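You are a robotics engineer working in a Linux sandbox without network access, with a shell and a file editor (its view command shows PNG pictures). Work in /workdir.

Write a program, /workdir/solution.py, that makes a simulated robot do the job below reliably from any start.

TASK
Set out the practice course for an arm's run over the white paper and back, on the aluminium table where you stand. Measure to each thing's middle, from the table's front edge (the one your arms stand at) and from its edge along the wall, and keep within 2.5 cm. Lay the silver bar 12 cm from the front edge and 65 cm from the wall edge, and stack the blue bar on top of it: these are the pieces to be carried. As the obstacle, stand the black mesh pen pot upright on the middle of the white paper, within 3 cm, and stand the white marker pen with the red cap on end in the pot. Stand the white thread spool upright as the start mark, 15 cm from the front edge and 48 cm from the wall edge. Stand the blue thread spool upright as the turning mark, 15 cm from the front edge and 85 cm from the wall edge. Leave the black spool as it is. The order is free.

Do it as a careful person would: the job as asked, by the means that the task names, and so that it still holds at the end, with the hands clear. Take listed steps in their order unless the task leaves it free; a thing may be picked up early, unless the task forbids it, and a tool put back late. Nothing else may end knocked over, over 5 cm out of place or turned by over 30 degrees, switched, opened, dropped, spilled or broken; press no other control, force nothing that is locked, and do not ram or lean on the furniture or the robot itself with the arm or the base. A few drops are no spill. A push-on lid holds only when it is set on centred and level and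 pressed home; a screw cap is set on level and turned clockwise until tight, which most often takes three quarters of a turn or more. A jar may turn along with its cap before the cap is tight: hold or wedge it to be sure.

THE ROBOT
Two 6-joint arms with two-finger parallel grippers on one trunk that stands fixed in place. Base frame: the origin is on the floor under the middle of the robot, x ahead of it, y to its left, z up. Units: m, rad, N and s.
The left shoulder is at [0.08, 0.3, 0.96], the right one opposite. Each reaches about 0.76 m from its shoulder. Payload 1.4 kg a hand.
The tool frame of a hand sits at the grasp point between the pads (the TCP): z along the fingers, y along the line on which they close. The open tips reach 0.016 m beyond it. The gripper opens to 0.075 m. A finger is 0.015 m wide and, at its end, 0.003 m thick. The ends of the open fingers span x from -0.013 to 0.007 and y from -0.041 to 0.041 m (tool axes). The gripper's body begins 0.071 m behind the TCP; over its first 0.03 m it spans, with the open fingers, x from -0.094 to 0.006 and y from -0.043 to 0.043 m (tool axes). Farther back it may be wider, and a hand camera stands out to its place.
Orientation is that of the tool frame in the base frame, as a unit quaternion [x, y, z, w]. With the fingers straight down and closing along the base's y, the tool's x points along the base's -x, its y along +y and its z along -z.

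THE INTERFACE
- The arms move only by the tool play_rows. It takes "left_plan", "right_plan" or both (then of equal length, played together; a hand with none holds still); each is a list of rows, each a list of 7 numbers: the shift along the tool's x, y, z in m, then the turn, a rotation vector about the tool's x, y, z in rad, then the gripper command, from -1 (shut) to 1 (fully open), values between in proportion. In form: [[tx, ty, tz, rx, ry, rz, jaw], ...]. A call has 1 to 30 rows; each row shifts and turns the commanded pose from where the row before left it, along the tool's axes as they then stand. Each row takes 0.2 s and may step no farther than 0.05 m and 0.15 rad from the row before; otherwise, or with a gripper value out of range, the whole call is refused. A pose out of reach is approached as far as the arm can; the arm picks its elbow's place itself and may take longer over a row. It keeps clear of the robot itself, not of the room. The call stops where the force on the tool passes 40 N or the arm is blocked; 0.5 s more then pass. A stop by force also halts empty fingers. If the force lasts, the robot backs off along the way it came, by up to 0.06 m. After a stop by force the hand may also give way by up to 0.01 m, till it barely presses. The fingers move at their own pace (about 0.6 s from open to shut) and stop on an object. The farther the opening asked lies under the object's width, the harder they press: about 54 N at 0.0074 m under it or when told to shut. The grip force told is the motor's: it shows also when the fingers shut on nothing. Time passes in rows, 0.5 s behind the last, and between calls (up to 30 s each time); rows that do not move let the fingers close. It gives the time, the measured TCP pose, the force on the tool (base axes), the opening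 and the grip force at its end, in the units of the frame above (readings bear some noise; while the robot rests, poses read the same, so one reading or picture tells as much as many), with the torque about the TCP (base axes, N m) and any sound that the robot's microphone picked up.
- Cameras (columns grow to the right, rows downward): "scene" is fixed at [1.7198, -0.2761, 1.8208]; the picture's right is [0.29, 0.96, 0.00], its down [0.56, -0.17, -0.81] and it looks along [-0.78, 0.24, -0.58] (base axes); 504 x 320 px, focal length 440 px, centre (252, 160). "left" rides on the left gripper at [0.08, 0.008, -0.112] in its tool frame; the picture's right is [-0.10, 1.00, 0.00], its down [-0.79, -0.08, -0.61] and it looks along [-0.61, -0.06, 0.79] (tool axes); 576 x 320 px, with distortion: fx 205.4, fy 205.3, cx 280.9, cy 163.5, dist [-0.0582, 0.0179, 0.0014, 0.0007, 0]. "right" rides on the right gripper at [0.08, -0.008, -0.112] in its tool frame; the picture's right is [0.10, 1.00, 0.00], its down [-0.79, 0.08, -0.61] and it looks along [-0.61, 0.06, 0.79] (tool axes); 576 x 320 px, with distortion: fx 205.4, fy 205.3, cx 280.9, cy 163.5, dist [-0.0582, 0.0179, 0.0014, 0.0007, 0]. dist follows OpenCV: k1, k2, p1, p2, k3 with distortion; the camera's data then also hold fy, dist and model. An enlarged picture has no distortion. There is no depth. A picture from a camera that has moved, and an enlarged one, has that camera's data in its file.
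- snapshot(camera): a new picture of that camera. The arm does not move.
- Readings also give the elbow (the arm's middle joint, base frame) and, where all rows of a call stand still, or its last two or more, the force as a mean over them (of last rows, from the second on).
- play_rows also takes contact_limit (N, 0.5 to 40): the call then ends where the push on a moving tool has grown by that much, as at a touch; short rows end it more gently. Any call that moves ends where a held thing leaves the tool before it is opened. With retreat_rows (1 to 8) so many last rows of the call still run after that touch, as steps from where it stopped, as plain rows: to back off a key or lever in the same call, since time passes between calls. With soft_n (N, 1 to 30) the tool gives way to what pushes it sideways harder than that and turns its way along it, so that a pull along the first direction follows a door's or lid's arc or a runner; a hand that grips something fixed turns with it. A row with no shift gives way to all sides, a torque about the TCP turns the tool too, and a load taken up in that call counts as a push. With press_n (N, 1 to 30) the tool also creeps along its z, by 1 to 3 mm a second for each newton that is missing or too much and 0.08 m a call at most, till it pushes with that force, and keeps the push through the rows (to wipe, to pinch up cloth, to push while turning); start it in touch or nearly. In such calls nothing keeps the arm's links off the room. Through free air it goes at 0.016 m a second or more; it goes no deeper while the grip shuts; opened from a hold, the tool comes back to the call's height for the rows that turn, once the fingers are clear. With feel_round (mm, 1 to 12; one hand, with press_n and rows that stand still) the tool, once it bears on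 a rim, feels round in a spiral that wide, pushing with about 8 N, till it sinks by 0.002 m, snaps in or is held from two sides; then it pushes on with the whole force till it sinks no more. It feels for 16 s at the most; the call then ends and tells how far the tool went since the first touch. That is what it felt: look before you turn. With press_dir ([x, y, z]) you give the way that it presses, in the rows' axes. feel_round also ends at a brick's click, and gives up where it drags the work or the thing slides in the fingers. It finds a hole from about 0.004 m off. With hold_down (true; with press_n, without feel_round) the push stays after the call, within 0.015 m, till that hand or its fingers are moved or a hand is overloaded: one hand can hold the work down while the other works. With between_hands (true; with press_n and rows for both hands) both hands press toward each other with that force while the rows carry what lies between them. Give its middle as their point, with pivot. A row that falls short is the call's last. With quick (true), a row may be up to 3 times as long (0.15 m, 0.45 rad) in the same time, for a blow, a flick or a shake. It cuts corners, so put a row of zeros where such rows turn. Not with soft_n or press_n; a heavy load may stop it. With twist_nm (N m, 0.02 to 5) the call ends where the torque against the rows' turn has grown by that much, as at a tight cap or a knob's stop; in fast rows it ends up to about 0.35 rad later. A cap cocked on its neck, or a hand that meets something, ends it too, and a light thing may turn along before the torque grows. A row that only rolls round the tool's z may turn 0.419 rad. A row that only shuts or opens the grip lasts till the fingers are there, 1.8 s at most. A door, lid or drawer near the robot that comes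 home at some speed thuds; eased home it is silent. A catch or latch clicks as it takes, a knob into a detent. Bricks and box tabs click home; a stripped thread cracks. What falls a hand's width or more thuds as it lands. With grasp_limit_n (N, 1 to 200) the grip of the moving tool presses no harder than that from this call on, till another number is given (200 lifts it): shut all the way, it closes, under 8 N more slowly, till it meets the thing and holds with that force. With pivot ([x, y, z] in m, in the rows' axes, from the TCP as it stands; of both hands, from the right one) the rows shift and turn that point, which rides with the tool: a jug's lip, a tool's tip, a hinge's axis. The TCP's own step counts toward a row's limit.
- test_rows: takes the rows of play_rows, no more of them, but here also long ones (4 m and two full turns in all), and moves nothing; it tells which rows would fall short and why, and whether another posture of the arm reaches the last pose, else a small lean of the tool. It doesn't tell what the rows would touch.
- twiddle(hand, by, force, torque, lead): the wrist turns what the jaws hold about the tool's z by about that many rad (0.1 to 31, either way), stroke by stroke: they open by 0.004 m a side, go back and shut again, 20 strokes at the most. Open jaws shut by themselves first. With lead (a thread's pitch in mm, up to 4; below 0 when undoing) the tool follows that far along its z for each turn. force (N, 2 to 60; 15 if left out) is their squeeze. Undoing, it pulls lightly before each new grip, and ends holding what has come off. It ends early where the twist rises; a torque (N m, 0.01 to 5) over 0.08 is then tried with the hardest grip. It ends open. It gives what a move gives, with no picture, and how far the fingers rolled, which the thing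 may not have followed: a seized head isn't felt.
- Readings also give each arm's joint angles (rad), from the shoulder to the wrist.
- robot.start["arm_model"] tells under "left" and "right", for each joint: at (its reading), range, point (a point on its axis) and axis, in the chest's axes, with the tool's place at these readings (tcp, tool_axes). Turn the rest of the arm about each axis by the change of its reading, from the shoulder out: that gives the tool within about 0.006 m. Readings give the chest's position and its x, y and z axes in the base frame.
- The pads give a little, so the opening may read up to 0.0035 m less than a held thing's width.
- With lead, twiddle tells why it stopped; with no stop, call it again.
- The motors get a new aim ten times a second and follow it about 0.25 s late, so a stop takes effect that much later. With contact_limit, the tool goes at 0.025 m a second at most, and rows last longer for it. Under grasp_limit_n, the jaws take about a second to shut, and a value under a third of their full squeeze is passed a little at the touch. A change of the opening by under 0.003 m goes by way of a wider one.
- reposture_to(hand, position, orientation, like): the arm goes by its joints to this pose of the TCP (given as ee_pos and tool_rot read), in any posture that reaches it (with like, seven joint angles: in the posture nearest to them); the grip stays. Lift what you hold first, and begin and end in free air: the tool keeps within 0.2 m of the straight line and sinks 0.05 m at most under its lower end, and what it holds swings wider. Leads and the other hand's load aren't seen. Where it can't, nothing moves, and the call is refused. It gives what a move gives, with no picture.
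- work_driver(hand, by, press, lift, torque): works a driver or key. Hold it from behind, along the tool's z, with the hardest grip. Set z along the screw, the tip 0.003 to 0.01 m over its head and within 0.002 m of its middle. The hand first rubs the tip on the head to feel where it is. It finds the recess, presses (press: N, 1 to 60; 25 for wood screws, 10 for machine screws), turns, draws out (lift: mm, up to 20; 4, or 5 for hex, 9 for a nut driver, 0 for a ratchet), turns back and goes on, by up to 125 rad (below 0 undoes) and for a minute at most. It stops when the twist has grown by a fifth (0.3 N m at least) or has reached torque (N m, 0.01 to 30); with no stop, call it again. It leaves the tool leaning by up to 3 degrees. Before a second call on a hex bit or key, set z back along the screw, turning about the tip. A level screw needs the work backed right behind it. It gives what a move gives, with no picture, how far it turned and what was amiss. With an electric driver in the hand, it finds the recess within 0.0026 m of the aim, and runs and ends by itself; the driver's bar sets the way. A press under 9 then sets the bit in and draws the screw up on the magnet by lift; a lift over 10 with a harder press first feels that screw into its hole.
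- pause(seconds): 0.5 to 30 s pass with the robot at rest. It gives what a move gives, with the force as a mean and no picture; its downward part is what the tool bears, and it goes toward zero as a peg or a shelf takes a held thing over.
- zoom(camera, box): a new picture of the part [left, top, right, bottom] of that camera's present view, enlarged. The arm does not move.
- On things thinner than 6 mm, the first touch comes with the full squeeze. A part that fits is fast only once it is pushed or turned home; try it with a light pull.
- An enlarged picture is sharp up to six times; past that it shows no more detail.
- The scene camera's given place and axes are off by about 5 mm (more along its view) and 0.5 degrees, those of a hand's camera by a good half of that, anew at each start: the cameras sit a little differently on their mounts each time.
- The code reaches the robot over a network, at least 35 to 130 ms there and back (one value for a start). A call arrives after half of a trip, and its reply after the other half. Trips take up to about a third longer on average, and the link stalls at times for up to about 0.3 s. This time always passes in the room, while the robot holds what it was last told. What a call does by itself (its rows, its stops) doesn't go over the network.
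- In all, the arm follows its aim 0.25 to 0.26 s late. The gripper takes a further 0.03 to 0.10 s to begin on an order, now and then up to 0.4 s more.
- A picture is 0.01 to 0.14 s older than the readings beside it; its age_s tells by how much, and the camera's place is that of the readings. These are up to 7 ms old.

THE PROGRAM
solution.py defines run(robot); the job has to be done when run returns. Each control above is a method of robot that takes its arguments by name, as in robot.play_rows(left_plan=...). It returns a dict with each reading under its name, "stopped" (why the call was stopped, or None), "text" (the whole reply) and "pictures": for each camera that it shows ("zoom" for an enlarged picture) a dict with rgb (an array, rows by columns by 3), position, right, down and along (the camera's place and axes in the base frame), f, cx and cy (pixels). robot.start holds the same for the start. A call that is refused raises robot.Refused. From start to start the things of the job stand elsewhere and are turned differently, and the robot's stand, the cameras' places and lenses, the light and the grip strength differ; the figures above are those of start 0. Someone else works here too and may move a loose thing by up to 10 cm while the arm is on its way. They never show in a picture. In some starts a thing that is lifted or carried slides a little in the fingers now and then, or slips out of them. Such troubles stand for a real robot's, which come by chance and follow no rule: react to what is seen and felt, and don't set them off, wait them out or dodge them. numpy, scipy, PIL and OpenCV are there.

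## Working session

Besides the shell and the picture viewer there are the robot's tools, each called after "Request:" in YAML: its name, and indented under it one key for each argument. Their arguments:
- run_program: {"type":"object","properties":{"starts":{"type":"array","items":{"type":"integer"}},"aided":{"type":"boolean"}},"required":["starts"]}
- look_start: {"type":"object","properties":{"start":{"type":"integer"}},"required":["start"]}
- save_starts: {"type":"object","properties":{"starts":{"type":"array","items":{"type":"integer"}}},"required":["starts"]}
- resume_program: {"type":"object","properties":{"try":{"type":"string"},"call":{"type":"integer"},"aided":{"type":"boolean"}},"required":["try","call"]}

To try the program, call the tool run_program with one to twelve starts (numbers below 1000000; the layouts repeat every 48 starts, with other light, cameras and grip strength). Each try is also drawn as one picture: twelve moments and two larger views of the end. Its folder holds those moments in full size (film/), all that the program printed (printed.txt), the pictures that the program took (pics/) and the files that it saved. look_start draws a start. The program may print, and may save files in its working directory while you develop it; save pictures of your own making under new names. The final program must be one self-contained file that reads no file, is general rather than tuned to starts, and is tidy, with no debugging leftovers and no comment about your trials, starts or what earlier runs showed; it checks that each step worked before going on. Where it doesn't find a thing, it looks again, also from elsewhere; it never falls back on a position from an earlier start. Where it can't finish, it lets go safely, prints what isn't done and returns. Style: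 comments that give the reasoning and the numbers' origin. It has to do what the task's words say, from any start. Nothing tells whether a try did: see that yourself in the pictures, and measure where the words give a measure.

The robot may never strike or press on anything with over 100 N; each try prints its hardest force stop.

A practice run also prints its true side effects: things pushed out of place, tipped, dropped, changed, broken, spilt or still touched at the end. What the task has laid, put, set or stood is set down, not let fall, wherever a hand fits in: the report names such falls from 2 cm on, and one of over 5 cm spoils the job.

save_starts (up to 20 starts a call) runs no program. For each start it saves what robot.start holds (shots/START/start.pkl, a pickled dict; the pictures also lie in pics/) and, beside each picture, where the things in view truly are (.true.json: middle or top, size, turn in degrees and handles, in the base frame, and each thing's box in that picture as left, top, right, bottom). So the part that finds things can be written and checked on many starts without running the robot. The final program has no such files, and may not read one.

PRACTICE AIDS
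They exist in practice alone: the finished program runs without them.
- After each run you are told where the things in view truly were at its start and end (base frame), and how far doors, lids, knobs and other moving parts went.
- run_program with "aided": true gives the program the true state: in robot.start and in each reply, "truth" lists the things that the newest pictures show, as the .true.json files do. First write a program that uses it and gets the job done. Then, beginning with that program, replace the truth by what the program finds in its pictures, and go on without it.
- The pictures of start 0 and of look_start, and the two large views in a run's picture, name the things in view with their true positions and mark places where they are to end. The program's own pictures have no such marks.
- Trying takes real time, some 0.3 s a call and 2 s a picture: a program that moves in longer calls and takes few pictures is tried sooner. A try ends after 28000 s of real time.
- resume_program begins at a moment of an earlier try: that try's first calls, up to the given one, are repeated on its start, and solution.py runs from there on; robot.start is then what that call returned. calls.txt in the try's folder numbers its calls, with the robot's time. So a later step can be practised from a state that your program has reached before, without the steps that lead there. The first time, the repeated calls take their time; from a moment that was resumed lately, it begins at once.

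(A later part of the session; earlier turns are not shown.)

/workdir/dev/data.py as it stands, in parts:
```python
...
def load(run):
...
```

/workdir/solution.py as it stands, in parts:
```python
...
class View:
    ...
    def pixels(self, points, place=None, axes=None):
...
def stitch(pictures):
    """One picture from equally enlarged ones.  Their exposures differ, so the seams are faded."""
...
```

Request:
run_program:
  starts: [1500,1553,1606,1659,1712,1765,1818,1871,1924,1977,2083,2136]

```text
start 1500: the program ran to its end; ended at 478 s after 411 calls; force stops 0; side effects: none; picture: runs/047_start1500/film.png
truly, at the start (base frame, m): raw aluminium bar middle [0.665, 0.145, 0.863], turned -88.0 degrees; aluminium table top top [0.822, 0.196, 0.85], turned -90.0 degrees; finished anodised bar middle [0.607, 0.39, 0.862], turned -149.0 degrees; pen pot middle [0.594, -0.071, 0.899], turned 177.0 degrees; sheet of paper middle [0.668, 0.152, 0.85]; marker pen middle [0.357, 0.14, 0.859], turned -150.0 degrees; part-used thread spool middle [0.409, 0.024, 0.895], turned -87.0 degrees; part-used thread spool middle [0.454, -0.241, 0.895], turned 74.0 degrees; computer plug middle [0.38, -0.5, 0.838], turned -90.0 degrees; thread spool middle [0.597, 0.545, 0.895], turned -90.0 degrees; power lead middle [0.586, -0.501, 0.836]; keyboard lead middle [0.624, -0.553, 0.82]
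truly, at the end (base frame, m): raw aluminium bar middle [0.434, 0.144, 0.862], turned -91.0 degrees; aluminium table top top [0.822, 0.196, 0.85], turned -90.0 degrees; finished anodised bar middle [0.437, 0.143, 0.887], turned -91.0 degrees; pen pot middle [0.672, 0.159, 0.899], turned -168.0 degrees; sheet of paper middle [0.669, 0.165, 0.85]; marker pen middle [0.684, 0.152, 0.919], turned -14.0 degrees; part-used thread spool middle [0.459, 0.315, 0.895], turned -45.0 degrees; part-used thread spool middle [0.461, -0.053, 0.895], turned 97.0 degrees; computer plug middle [0.38, -0.5, 0.838], turned -90.0 degrees
truly, parts that move: main switch turns from 0 (shut) to 90 (open) degrees: 90 at the start, 90 to 90 on the way, 90 at the end; feeder ram slides from 0 (shut) to 124 (open) mm: 0 at the start, 0 to 0 on the way, 0 at the end
The course is set out.

start 1553: the program ran to its end; ended at 606 s after 493 calls; force stops 0; side effects: none; picture: runs/047_start1553/film.png
truly, at the start (base frame, m): raw aluminium bar middle [0.716, 0.09, 0.863], turned -88.0 degrees; aluminium table top top [0.871, 0.146, 0.85], turned -90.0 degrees; finished anodised bar middle [0.659, 0.295, 0.862], turned -30.0 degrees; pen pot middle [0.636, -0.196, 0.899], turned -90.0 degrees; sheet of paper middle [0.718, 0.102, 0.85]; marker pen middle [0.49, 0.115, 0.859], turned 42.0 degrees; part-used thread spool middle [0.465, -0.086, 0.895], turned -42.0 degrees; part-used thread spool middle [0.51, -0.259, 0.895], turned 106.0 degrees; computer plug middle [0.43, -0.55, 0.838], turned -90.0 degrees; thread spool middle [0.647, 0.495, 0.895], turned -90.0 degrees; power lead middle [0.636, -0.551, 0.836]; keyboard lead middle [0.674, -0.603, 0.82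]
truly, at the end (base frame, m): raw aluminium bar middle [0.486, 0.089, 0.862], turned -90.0 degrees; aluminium table top top [0.871, 0.146, 0.85], turned -90.0 degrees; finished anodised bar middle [0.488, 0.087, 0.887], turned -90.0 degrees; pen pot middle [0.719, 0.106, 0.899], turned -41.0 degrees; sheet of paper middle [0.71, 0.104, 0.85]; marker pen middle [0.734, 0.1, 0.92], turned -15.0 degrees; part-used thread spool middle [0.515, 0.262, 0.895], turned -3.0 degrees; part-used thread spool middle [0.508, -0.106, 0.895], turned 125.0 degrees; computer plug middle [0.43, -0.55, 0.838], turned -90.0 degrees
truly, parts that move: main switch turns from 0 (shut) to 90 (open) degrees: 90 at the start, 90 to 90 on the way, 90 at the end; feeder ram slides from 0 (shut) to 124 (open) mm: 0 at the start, 0 to 0 on the way, 0 at the end
Looking again: no longer where it was: white spool
The course is set out.

start 1606: the program ran to its end; ended at 481 s after 419 calls; force stops 0; side effects: none; picture: runs/047_start1606/film.png
truly, at the start (base frame, m): raw aluminium bar middle [0.659, 0.089, 0.863], turned -87.0 degrees; aluminium table top top [0.822, 0.146, 0.85], turned -90.0 degrees; finished anodised bar middle [0.555, 0.319, 0.862], turned 177.0 degrees; pen pot middle [0.595, -0.205, 0.899], turned -90.0 degrees; sheet of paper middle [0.668, 0.102, 0.85]; marker pen middle [0.415, 0.178, 0.859], turned 175.0 degrees; part-used thread spool middle [0.411, -0.121, 0.895], turned -57.0 degrees; part-used thread spool middle [0.489, -0.342, 0.895], turned -114.0 degrees; computer plug middle [0.38, -0.55, 0.838], turned -90.0 degrees; thread spool middle [0.597, 0.495, 0.895], turned -90.0 degrees; power lead middle [0.586, -0.551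, 0.836]; keyboard lead middle [0.624, -0.603, 0.82]
truly, at the end (base frame, m): raw aluminium bar middle [0.429, 0.089, 0.862], turned -90.0 degrees; aluminium table top top [0.822, 0.146, 0.85], turned -90.0 degrees; finished anodised bar middle [0.431, 0.088, 0.887], turned 90.0 degrees; pen pot middle [0.673, 0.1, 0.899], turned -87.0 degrees; sheet of paper middle [0.672, 0.093, 0.85]; marker pen middle [0.674, 0.097, 0.922], turned -13.0 degrees; part-used thread spool middle [0.461, 0.26, 0.895], turned -12.0 degrees; part-used thread spool middle [0.461, -0.108, 0.895], turned -83.0 degrees; computer plug middle [0.38, -0.55, 0.838], turned -90.0 degrees
truly, parts that move: main switch turns from 0 (shut) to 90 (open) degrees: 90 at the start, 90 to 90 on the way, 90 at the end; escape key slides from 0 (shut) to 3 (open) mm: -0 at the start, -0 to -0 on the way, -0 at the end; f-one key slides from 0 (shut) to 3 (open) mm: -0 at the start, -0 to -0 on the way, -0 at the end
The course is set out.

start 1659: the program ran to its end; ended at 658 s after 493 calls; force stops 0; side effects: none; picture: runs/047_start1659/film.png
truly, at the start (base frame, m): raw aluminium bar middle [0.672, 0.098, 0.863], turned -88.0 degrees; aluminium table top top [0.822, 0.146, 0.85], turned -90.0 degrees; finished anodised bar middle [0.619, 0.323, 0.862], turned 95.0 degrees; pen pot middle [0.634, -0.093, 0.899], turned -13.0 degrees; sheet of paper middle [0.668, 0.102, 0.85]; marker pen middle [0.384, 0.221, 0.859], turned -98.0 degrees; part-used thread spool middle [0.427, -0.036, 0.895], turned 63.0 degrees; part-used thread spool middle [0.446, -0.311, 0.895], turned 167.0 degrees; computer plug middle [0.38, -0.55, 0.838], turned -90.0 degrees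; thread spool middle [0.597, 0.495, 0.895], turned -90.0 degrees; power lead middle [0.586, -0.551, 0.836]; keyboard lead middle [0.624, -0.603, 0.82]
truly, at the end (base frame, m): raw aluminium bar middle [0.424, 0.086, 0.862], turned -92.0 degrees; aluminium table top top [0.822, 0.146, 0.85], turned -90.0 degrees; finished anodised bar middle [0.424, 0.083, 0.887], turned 88.0 degrees; pen pot middle [0.676, 0.109, 0.899], turned -6.0 degrees; sheet of paper middle [0.668, 0.114, 0.85]; marker pen middle [0.689, 0.104, 0.919], turned -16.0 degrees; part-used thread spool middle [0.455, 0.258, 0.895], turned 116.0 degrees; part-used thread spool middle [0.448, -0.11, 0.895], turned -168.0 degrees; computer plug middle [0.38, -0.55, 0.838], turned -90.0 degrees; thread spool middle [0.597, 0.495, 0.895], turned -90.0 degrees
truly, parts that move: main switch turns from 0 (shut) to 90 (open) degrees: 90 at the start, 90 to 90 on the way, 90 at the end; feeder ram slides from 0 (shut) to 124 (open) mm: 0 at the start, 0 to 0 on the way, 0 at the end
Looking again: no longer where it was: white spool
The course is set out.

start 1712: the program ran to its end; ended at 569 s after 456 calls; force stops 0; side effects: none; picture: runs/047_start1712/film.png
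truly, at the start (base frame, m): raw aluminium bar middle [0.678, 0.096, 0.863], turned -88.0 degrees; aluminium table top top [0.822, 0.146, 0.85], turned -90.0 degrees; finished anodised bar middle [0.6, 0.386, 0.862], turned -11.0 degrees; pen pot middle [0.663, -0.222, 0.899], turned 7.0 degrees; sheet of paper middle [0.668, 0.102, 0.85]; marker pen middle [0.478, 0.125, 0.859], turned 63.0 degrees; part-used thread spool middle [0.46, -0.035, 0.895], turned 107.0 degrees; part-used thread spool middle [0.486, -0.163, 0.895], turned -29.0 degrees; computer plug middle [0.38, -0.55, 0.838], turned -90.0 degrees; thread spool middle [0.597, 0.495, 0.895], turned -90.0 degrees; power lead middle [0.586, -0.551, 0.836]; keyboard lead middle [0.624, -0.603, 0.82]
truly, at the end (base frame, m): raw aluminium bar middle [0.434, 0.087, 0.862], turned -90.0 degrees; aluminium table top top [0.822, 0.146, 0.85], turned -90.0 degrees; finished anodised bar middle [0.434, 0.085, 0.887], turned -90.0 degrees; pen pot middle [0.681, 0.102, 0.899], turned 10.0 degrees; sheet of paper middle [0.67, 0.092, 0.85]; marker pen middle [0.693, 0.097, 0.919], turned -13.0 degrees; part-used thread spool middle [0.461, 0.26, 0.895], turned -170.0 degrees; part-used thread spool middle [0.457, -0.108, 0.895], turned -20.0 degrees; computer plug middle [0.38, -0.55, 0.838], turned -90.0 degrees
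truly, parts that move: main switch turns from 0 (shut) to 90 (open) degrees: 90 at the start, 90 to 90 on the way, 90 at the end; feeder ram slides from 0 (shut) to 124 (open) mm: 0 at the start, 0 to 0 on the way, 0 at the end
Looking again: no longer where it was: white spool
The course is set out.

start 1765: the program ran to its end; ended at 589 s after 478 calls; force stops 0; side effects: none; picture: runs/047_start1765/film.png
truly, at the start (base frame, m): raw aluminium bar middle [0.726, 0.11, 0.863], turned -87.0 degrees; aluminium table top top [0.871, 0.146, 0.85], turned -90.0 degrees; finished anodised bar middle [0.7, 0.397, 0.862], turned 32.0 degrees; pen pot middle [0.642, -0.247, 0.899], turned -95.0 degrees; sheet of paper middle [0.718, 0.102, 0.85]; marker pen middle [0.552, 0.175, 0.859], turned -129.0 degrees; part-used thread spool middle [0.472, -0.027, 0.895], turned 90.0 degrees; part-used thread spool middle [0.514, -0.235, 0.895], turned -11.0 degrees; computer plug middle [0.43, -0.55, 0.838], turned -90.0 degrees; thread spool middle [0.647, 0.495, 0.895], turned -90.0 degrees; power lead middle [0.636, -0.551, 0.836]; keyboard lead middle [0.674, -0.603, 0.82]
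truly, at the end (base frame, m): raw aluminium bar middle [0.485, 0.087, 0.862], turned -89.0 degrees; aluminium table top top [0.871, 0.146, 0.85], turned -90.0 degrees; finished anodised bar middle [0.488, 0.081, 0.887], turned -90.0 degrees; pen pot middle [0.715, 0.102, 0.899], turned -102.0 degrees; sheet of paper middle [0.714, 0.085, 0.85]; marker pen middle [0.717, 0.099, 0.922], turned -11.0 degrees; part-used thread spool middle [0.508, 0.261, 0.895], turned 124.0 degrees; part-used thread spool middle [0.51, -0.107, 0.895], turned 5.0 degrees; computer plug middle [0.43, -0.55, 0.838], turned -90.0 degrees
truly, parts that move: main switch turns from 0 (shut) to 90 (open) degrees: 90 at the start, 90 to 90 on the way, 90 at the end; feeder ram slides from 0 (shut) to 124 (open) mm: 0 at the start, 0 to 0 on the way, 0 at the end
The course is set out.

start 1818: the program ran to its end; ended at 771 s after 600 calls; force stops 0; side effects: none; picture: runs/047_start1818/film.png
truly, at the start (base frame, m): raw aluminium bar middle [0.675, 0.14, 0.863], turned -88.0 degrees; aluminium table top top [0.822, 0.196, 0.85], turned -90.0 degrees; finished anodised bar middle [0.642, 0.367, 0.862], turned -146.0 degrees; pen pot middle [0.513, -0.022, 0.899], turned 92.0 degrees; sheet of paper middle [0.668, 0.152, 0.85]; marker pen middle [0.448, 0.331, 0.859], turned 49.0 degrees; part-used thread spool middle [0.413, -0.06, 0.895], turned 128.0 degrees; part-used thread spool middle [0.436, -0.277, 0.895], turned 30.0 degrees; computer plug middle [0.38, -0.5, 0.838], turned -90.0 degrees; thread spool middle [0.597, 0.545, 0.895], turned -90.0 degrees; power lead middle [0.586, -0.501, 0.836]; keyboard lead middle [0.624, -0.553, 0.82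]
truly, at the end (base frame, m): raw aluminium bar middle [0.432, 0.146, 0.862], turned -90.0 degrees; aluminium table top top [0.822, 0.196, 0.85], turned -90.0 degrees; finished anodised bar middle [0.432, 0.148, 0.887], turned -91.0 degrees; pen pot middle [0.666, 0.139, 0.899], turned -135.0 degrees; sheet of paper middle [0.662, 0.129, 0.85]; marker pen middle [0.674, 0.13, 0.918], turned -30.0 degrees; part-used thread spool middle [0.462, 0.315, 0.895], turned 143.0 degrees; part-used thread spool middle [0.46, -0.054, 0.895], turned 51.0 degrees; computer plug middle [0.38, -0.5, 0.838], turned -90.0 degrees
truly, parts that move: main switch turns from 0 (shut) to 90 (open) degrees: 90 at the start, 90 to 90 on the way, 90 at the end; feeder ram slides from 0 (shut) to 124 (open) mm: 0 at the start, 0 to 0 on the way, 0 at the end
Looking again: the left arm was stopped: stopped in row 14 (left hand): the held thing left the tool; the commanded pose is now the measured one
Looking again: the pot slipped out
The course is set out.

start 1871: the program ran to its end; ended at 452 s after 521 calls; force stops 0; side effects: none; picture: runs/047_start1871/film.png
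truly, at the start (base frame, m): raw aluminium bar middle [0.715, 0.09, 0.863], turned -87.0 degrees; aluminium table top top [0.871, 0.146, 0.85], turned -90.0 degrees; finished anodised bar middle [0.674, 0.371, 0.862], turned 87.0 degrees; pen pot middle [0.753, -0.086, 0.899], turned 98.0 degrees; sheet of paper middle [0.718, 0.102, 0.85]; marker pen middle [0.444, 0.193, 0.859], turned -14.0 degrees; part-used thread spool middle [0.495, -0.128, 0.895], turned 12.0 degrees; part-used thread spool middle [0.544, -0.202, 0.895], turned 165.0 degrees; computer plug middle [0.43, -0.55, 0.838], turned -90.0 degrees; thread spool middle [0.647, 0.495, 0.895], turned -90.0 degrees; power lead middle [0.636, -0.551, 0.836]; keyboard lead middle [0.674, -0.603, 0.82]
truly, at the end (base frame, m): raw aluminium bar middle [0.482, 0.093, 0.862], turned -89.0 degrees; aluminium table top top [0.871, 0.146, 0.85], turned -90.0 degrees; finished anodised bar middle [0.482, 0.09, 0.887], turned 91.0 degrees; pen pot middle [0.711, 0.112, 0.899], turned 123.0 degrees; sheet of paper middle [0.713, 0.103, 0.85]; marker pen middle [0.725, 0.109, 0.92], turned -10.0 degrees; part-used thread spool middle [0.512, 0.266, 0.895], turned 53.0 degrees; part-used thread spool middle [0.506, -0.1, 0.895], turned 177.0 degrees; computer plug middle [0.43, -0.55, 0.838], turned -90.0 degrees
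truly, parts that move: main switch turns from 0 (shut) to 90 (open) degrees: 90 at the start, 90 to 90 on the way, 90 at the end; feeder ram slides from 0 (shut) to 124 (open) mm: 0 at the start, 0 to 0 on the way, 0 at the end
The course is set out.

start 1924: the program ran to its end; ended at 459 s after 447 calls; force stops 0; side effects: none; picture: runs/047_start1924/film.png
truly, at the start (base frame, m): raw aluminium bar middle [0.679, 0.007, 0.863], turned -87.0 degrees; aluminium table top top [0.822, 0.046, 0.85], turned -90.0 degrees; finished anodised bar middle [0.558, 0.302, 0.862], turned 63.0 degrees; pen pot middle [0.724, -0.278, 0.899], turned 180.0 degrees; sheet of paper middle [0.668, 0.002, 0.85]; marker pen middle [0.396, 0.226, 0.859], turned -64.0 degrees; part-used thread spool middle [0.409, -0.186, 0.895], turned -156.0 degrees; part-used thread spool middle [0.476, -0.367, 0.895], turned -55.0 degrees; thread spool middle [0.597, 0.395, 0.895], turned -90.0 degrees
truly, at the end (base frame, m): raw aluminium bar middle [0.43, -0.001, 0.862], turned -91.0 degrees; aluminium table top top [0.822, 0.046, 0.85], turned -90.0 degrees; finished anodised bar middle [0.432, -0.003, 0.887], turned 89.0 degrees; pen pot middle [0.675, -0.007, 0.899], turned -156.0 degrees; sheet of paper middle [0.676, -0.011, 0.85]; marker pen middle [0.686, -0.014, 0.919], turned -26.0 degrees; part-used thread spool middle [0.461, 0.166, 0.895], turned -121.0 degrees; part-used thread spool middle [0.459, -0.203, 0.895], turned -34.0 degrees; computer plug middle [0.38, -0.65, 0.838], turned -90.0 degrees
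truly, parts that move: main switch turns from 0 (shut) to 90 (open) degrees: 90 at the start, 90 to 90 on the way, 90 at the end; feeder ram slides from 0 (shut) to 124 (open) mm: 0 at the start, 0 to 0 on the way, 0 at the end
The course is set out.

start 1977: the program ran to its end; ended at 381 s after 333 calls; force stops 0; side effects: none; picture: runs/047_start1977/film.png
truly, at the start (base frame, m): raw aluminium bar middle [0.669, 0.098, 0.863], turned -87.0 degrees; aluminium table top top [0.822, 0.146, 0.85], turned -90.0 degrees; finished anodised bar middle [0.595, 0.355, 0.862], turned -77.0 degrees; pen pot middle [0.7, -0.131, 0.899], turned 107.0 degrees; sheet of paper middle [0.668, 0.102, 0.85]; marker pen middle [0.483, 0.167, 0.859], turned 19.0 degrees; part-used thread spool middle [0.405, -0.078, 0.895], turned -13.0 degrees; part-used thread spool middle [0.463, -0.167, 0.895], turned -42.0 degrees; thread spool middle [0.597, 0.495, 0.895], turned -90.0 degrees; power lead middle [0.586, -0.551, 0.836]; keyboard lead middle [0.624, -0.603, 0.82]
truly, at the end (base frame, m): raw aluminium bar middle [0.431, 0.092, 0.862], turned -89.0 degrees; aluminium table top top [0.822, 0.146, 0.85], turned -90.0 degrees; finished anodised bar middle [0.433, 0.091, 0.887], turned -89.0 degrees; pen pot middle [0.674, 0.101, 0.899], turned 111.0 degrees; sheet of paper middle [0.675, 0.09, 0.85]; marker pen middle [0.687, 0.098, 0.919], turned -15.0 degrees; part-used thread spool middle [0.456, 0.261, 0.895], turned 30.0 degrees; part-used thread spool middle [0.46, -0.107, 0.895], turned -35.0 degrees; computer plug middle [0.38, -0.55, 0.838], turned -90.0 degrees; main switch middle [0.22, 0.58, 0.748], turned to 90.0 degrees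 (shut 0.0, open 90.0)
truly, parts that move: main switch turns from 0 (shut) to 90 (open) degrees: 90 at the start, 90 to 90 on the way, 90 at the end; feeder ram slides from 0 (shut) to 124 (open) mm: 0 at the start, 0 to 0 on the way, 0 at the end
The course is set out.

start 2083: the program ran to its end; ended at 453 s after 378 calls; force stops 0; side effects: none; picture: runs/047_start2083/film.png
truly, at the start (base frame, m): raw aluminium bar middle [0.67, 0.144, 0.863], turned -87.0 degrees; aluminium table top top [0.822, 0.196, 0.85], turned -90.0 degrees; finished anodised bar middle [0.601, 0.367, 0.862], turned -55.0 degrees; pen pot middle [0.648, -0.059, 0.899], turned 9.0 degrees; sheet of paper middle [0.668, 0.152, 0.85]; marker pen middle [0.44, 0.238, 0.859], turned -159.0 degrees; part-used thread spool middle [0.438, -0.062, 0.895], turned 139.0 degrees; part-used thread spool middle [0.504, -0.24, 0.895], turned -169.0 degrees; computer plug middle [0.38, -0.5, 0.838], turned -90.0 degrees; thread spool middle [0.597, 0.545, 0.895], turned -90.0 degrees; power lead middle [0.586, -0.501, 0.836]; keyboard lead middle [0.624, -0.553, 0.82]
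truly, at the end (base frame, m): raw aluminium bar middle [0.431, 0.149, 0.862], turned -89.0 degrees; aluminium table top top [0.822, 0.196, 0.85], turned -90.0 degrees; finished anodised bar middle [0.431, 0.15, 0.887], turned -90.0 degrees; pen pot middle [0.668, 0.163, 0.899], turned 24.0 degrees; sheet of paper middle [0.669, 0.162, 0.85]; marker pen middle [0.682, 0.161, 0.919], turned -10.0 degrees; part-used thread spool middle [0.456, 0.32, 0.895], turned -168.0 degrees; part-used thread spool middle [0.459, -0.051, 0.895], turned -145.0 degrees; computer plug middle [0.38, -0.5, 0.838], turned -90.0 degrees
truly, parts that move: main switch turns from 0 (shut) to 90 (open) degrees: 90 at the start, 90 to 90 on the way, 90 at the end; feeder ram slides from 0 (shut) to 124 (open) mm: 0 at the start, 0 to 0 on the way, 0 at the end
The course is set out.

start 2136: the program ran to its end; ended at 532 s after 444 calls; force stops 0; side effects: none; picture: runs/047_start2136/film.png
truly, at the start (base frame, m): raw aluminium bar middle [0.722, 0.098, 0.863], turned -88.0 degrees; aluminium table top top [0.871, 0.146, 0.85], turned -90.0 degrees; finished anodised bar middle [0.631, 0.381, 0.862], turned 103.0 degrees; pen pot middle [0.613, -0.202, 0.899], turned 169.0 degrees; sheet of paper middle [0.718, 0.102, 0.85]; marker pen middle [0.505, 0.084, 0.859], turned -96.0 degrees; part-used thread spool middle [0.445, -0.099, 0.895], turned 85.0 degrees; part-used thread spool middle [0.491, -0.297, 0.895], turned -49.0 degrees; computer plug middle [0.43, -0.55, 0.838], turned -90.0 degrees; thread spool middle [0.647, 0.495, 0.895], turned -90.0 degrees; power lead middle [0.636, -0.551, 0.836]; keyboard lead middle [0.674, -0.603,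 0.82]
truly, at the end (base frame, m): raw aluminium bar middle [0.483, 0.09, 0.862], turned -90.0 degrees; aluminium table top top [0.871, 0.146, 0.85], turned -90.0 degrees; finished anodised bar middle [0.484, 0.088, 0.887], turned 90.0 degrees; pen pot middle [0.715, 0.104, 0.899], turned 173.0 degrees; sheet of paper middle [0.705, 0.106, 0.85]; marker pen middle [0.724, 0.096, 0.918], turned -19.0 degrees; part-used thread spool middle [0.511, 0.263, 0.895], turned 128.0 degrees; part-used thread spool middle [0.512, -0.106, 0.895], turned -23.0 degrees; computer plug middle [0.43, -0.55, 0.838], turned -90.0 degrees
truly, parts that move: main switch turns from 0 (shut) to 90 (open) degrees: 90 at the start, 90 to 90 on the way, 90 at the end; feeder ram slides from 0 (shut) to 124 (open) mm: 0 at the start, 0 to 0 on the way, 0 at the end
Looking again: the left arm was stopped: stopped in row 2 (left hand): the held thing left the tool; the commanded pose is now the measured one
Looking again: the left arm was stopped: stopped in row 11 (left hand): the held thing left the tool; the commanded pose is now the measured one
The course is set out.
```

```bash
cd /workdir; python - <<'E'
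import numpy as np
# table top, silver, blue bar, pot, paper at end, marker, white, blue spool
D={1500:[(.822,.196),(.434,.144),(.437,.143),(.672,.159),(.669,.165),(.684,.152),(.459,.315),(.461,-.053)],
1553:[(.871,.146),(.486,.089),(.488,.087),(.719,.106),(.71,.104),(.734,.1),(.515,.262),(.508,-.106)],
1606:[(.822,.146),(.429,.089),(.431,.088),(.673,.1),(.672,.093),(.674,.097),(.461,.26),(.461,-.108)],
1659:[(.822,.146),(.424,.086),(.424,.083),(.676,.109),(.668,.114),(.689,.104),(.455,.258),(.448,-.11)],
1712:[(.822,.146),(.434,.087),(.434,.085),(.681,.102),(.67,.092),(.693,.097),(.461,.26),(.457,-.108)],
1765:[(.871,.146),(.485,.087),(.488,.081),(.715,.102),(.714,.085),(.717,.099),(.508,.261),(.51,-.107)],
1818:[(.822,.196),(.432,.146),(.432,.148),(.666,.139),(.662,.129),(.674,.13),(.462,.315),(.46,-.054)],
1871:[(.871,.146),(.482,.093),(.482,.09),(.711,.112),(.713,.103),(.725,.109),(.512,.266),(.506,-.1)],
1924:[(.822,.046),(.43,-.001),(.432,-.003),(.675,-.007),(.676,-.011),(.686,-.014),(.461,.166),(.459,-.203)],
1977:[(.822,.146),(.431,.092),(.433,.091),(.674,.101),(.675,.09),(.687,.098),(.456,.261),(.46,-.107)],
2083:[(.822,.196),(.431,.149),(.431,.15),(.668,.163),(.669,.162),(.682,.161),(.456,.32),(.459,-.051)],
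2136:[(.871,.146),(.483,.09),(.484,.088),(.715,.104),(.705,.106),(.724,.096),(.511,.263),(.512,-.106)]}
n=np.linalg.norm
print('mm: silver, blue on silver, white, blue spool, pot-paper, paper moved, marker-pot')
for s,v in D.items():
    t,si,bb,po,pa,ma,w,b=map(np.array,v); c=t+(-.5095,.598); p0=t+(-.1535,-.044)
    print(s,(1000*np.array([n(si-c-(.12,-.65)),n(bb-si),n(w-c-(.15,-.48)),n(b-c-(.15,-.85)),n(po-pa),n(pa-p0),n(ma-po)])).round())
E
ls runs/047_start1818 runs/047_start1818/film; ls runs/047_start1818/pics | tail -12; md5sum solution.py
```

```text
mm: silver, blue on silver, white, blue spool, pot-paper, paper moved, marker-pot
1500 [ 2.  3.  4.  3.  7. 13. 14.]
1553 [ 7.  3.  4.  4.  9.  8. 16.]
1606 [ 6.  2.  4.  2.  7. 10.  3.]
1659 [12.  3. 10. 15.  9. 12. 14.]
1712 [ 7.  2.  4.  6. 15. 10. 13.]
1765 [ 8.  7.  5.  2. 17. 17.  4.]
1818 [ 2.  2.  1.  3. 11. 24. 12.]
1871 [ 1.  3.  2.  8.  9.  5. 14.]
1924 [ 6.  3.  2.  5.  4. 15. 13.]
1977 [ 3.  2.  7.  3. 11. 14. 13.]
2083 [ 5.  1.  9.  6.  1. 10. 14.]
2136 [ 4.  2.  1.  0. 10. 13. 12.]
runs/047_start1818:
calls.txt
film
film.png
pics
printed.txt
solution.py

runs/047_start1818/film:
00_0s.png
01_27s.png
02_79s.png
03_103s.png
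04_131s.png
05_185s.png
06_234s.png
07_326s.png
08_408s.png
09_504s.png
10_698s.png
11_771s.png
644_zoom.json
644_zoom.png
645_zoom.json
645_zoom.png
646_zoom.json
646_zoom.png
647_zoom.json
647_zoom.png
648_zoom.json
648_zoom.png
649_zoom.json
649_zoom.png
3d3af90477c0acf5ba4db0f03afbb6e0  solution.py
```

View /workdir/runs/047_start1818/film.png

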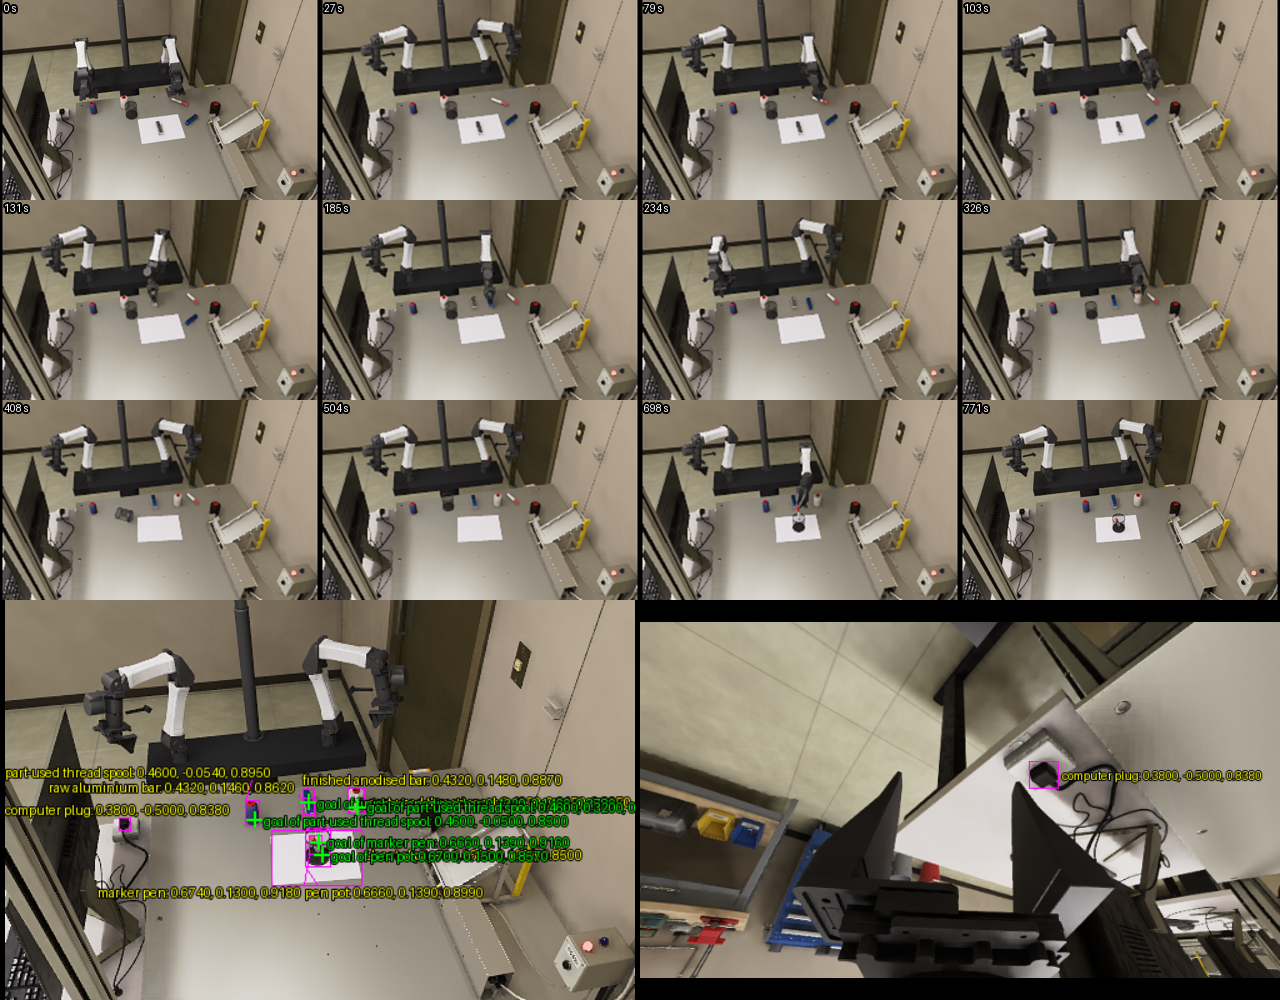

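```bash
cd /workdir; python - <<'E'
import glob,json,cv2,numpy as np,os
tiles=[]
T={1500:(.822,.196),1553:(.871,.146),1606:(.822,.146),1659:(.822,.146),1712:(.822,.146),1765:(.871,.146),1818:(.822,.196),1871:(.871,.146),1924:(.822,.046),1977:(.822,.146),2083:(.822,.196),2136:(.871,.146)}
import solution as S
for s,t in T.items():
    fs=sorted(glob.glob(f'runs/047_start{s}/pics/*_zoom.png'),key=lambda f:int(os.path.basename(f).split('_')[0]))
    L=[l.split()[-1] for l in open(f'runs/047_start{s}/calls.txt')]; n=0
    while L[-1-n]=='zoom': n+=1
    P=[]
    for f in fs[-n:]:
        d=json.load(open(f[:-3]+'json')); d['rgb']=cv2.imread(f)[...,::-1]; P.append(d)
    v=S.stitch(P); c=np.array([t[0]-.5095,t[1]+.598,.85])
    px=v.pixels(np.array([c+(a,-b,z) for a in(.05,.48) for b in(.2,.92) for z in(0,.12)]))
    a=px.min(0).clip(0).astype(int); b=px.max(0).astype(int)
    im=cv2.resize(v.rgb[a[1]:b[1],a[0]:b[0],::-1].clip(0,255).astype(np.uint8),(440,330),interpolation=cv2.INTER_AREA)
    cv2.putText(im,str(s),(5,20),0,.7,(0,255,255),2); tiles.append(im)
cv2.imwrite('view/ends047.png',np.vstack([np.hstack(tiles[i:i+4]) for i in(0,4,8)]))
E
```

```text
(no output)
```

View /workdir/view/ends047.png

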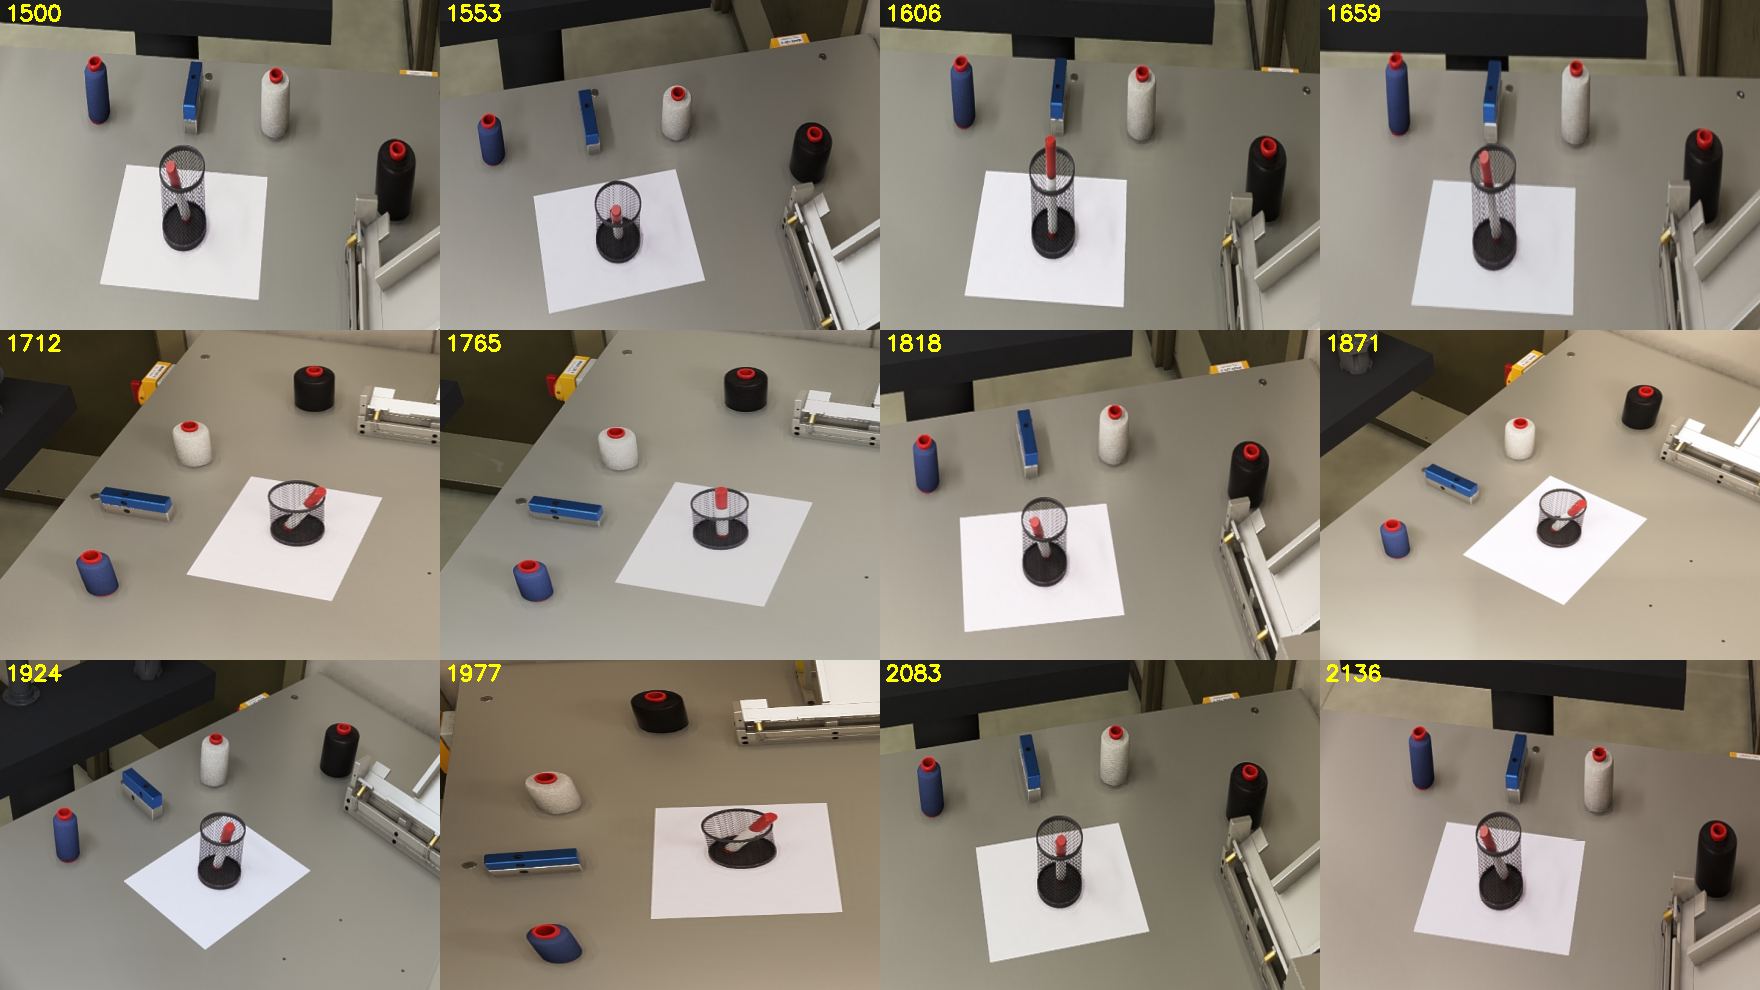

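View /workdir/runs/047_start2136/film.png

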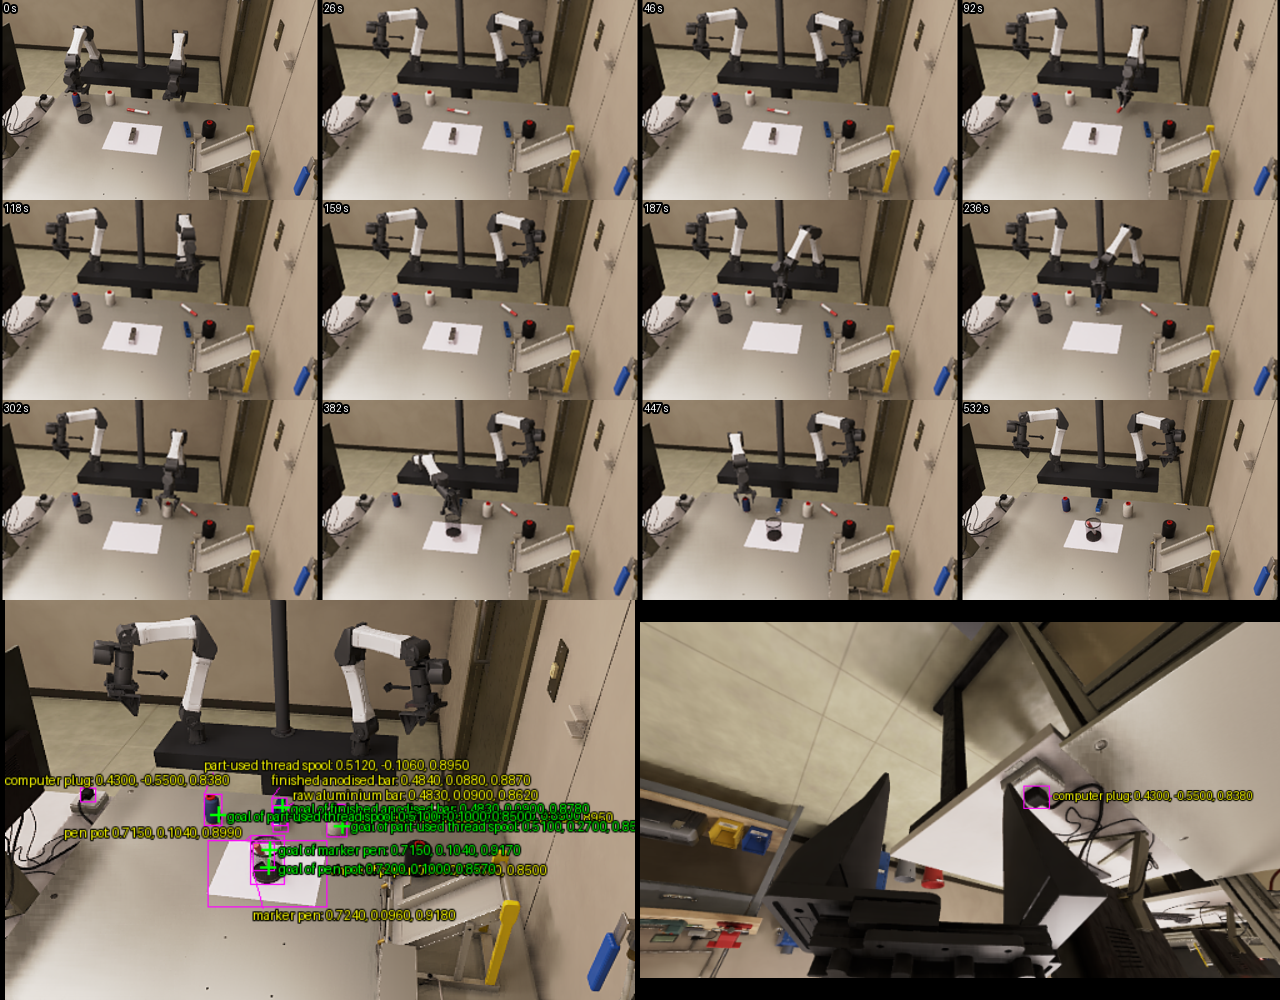

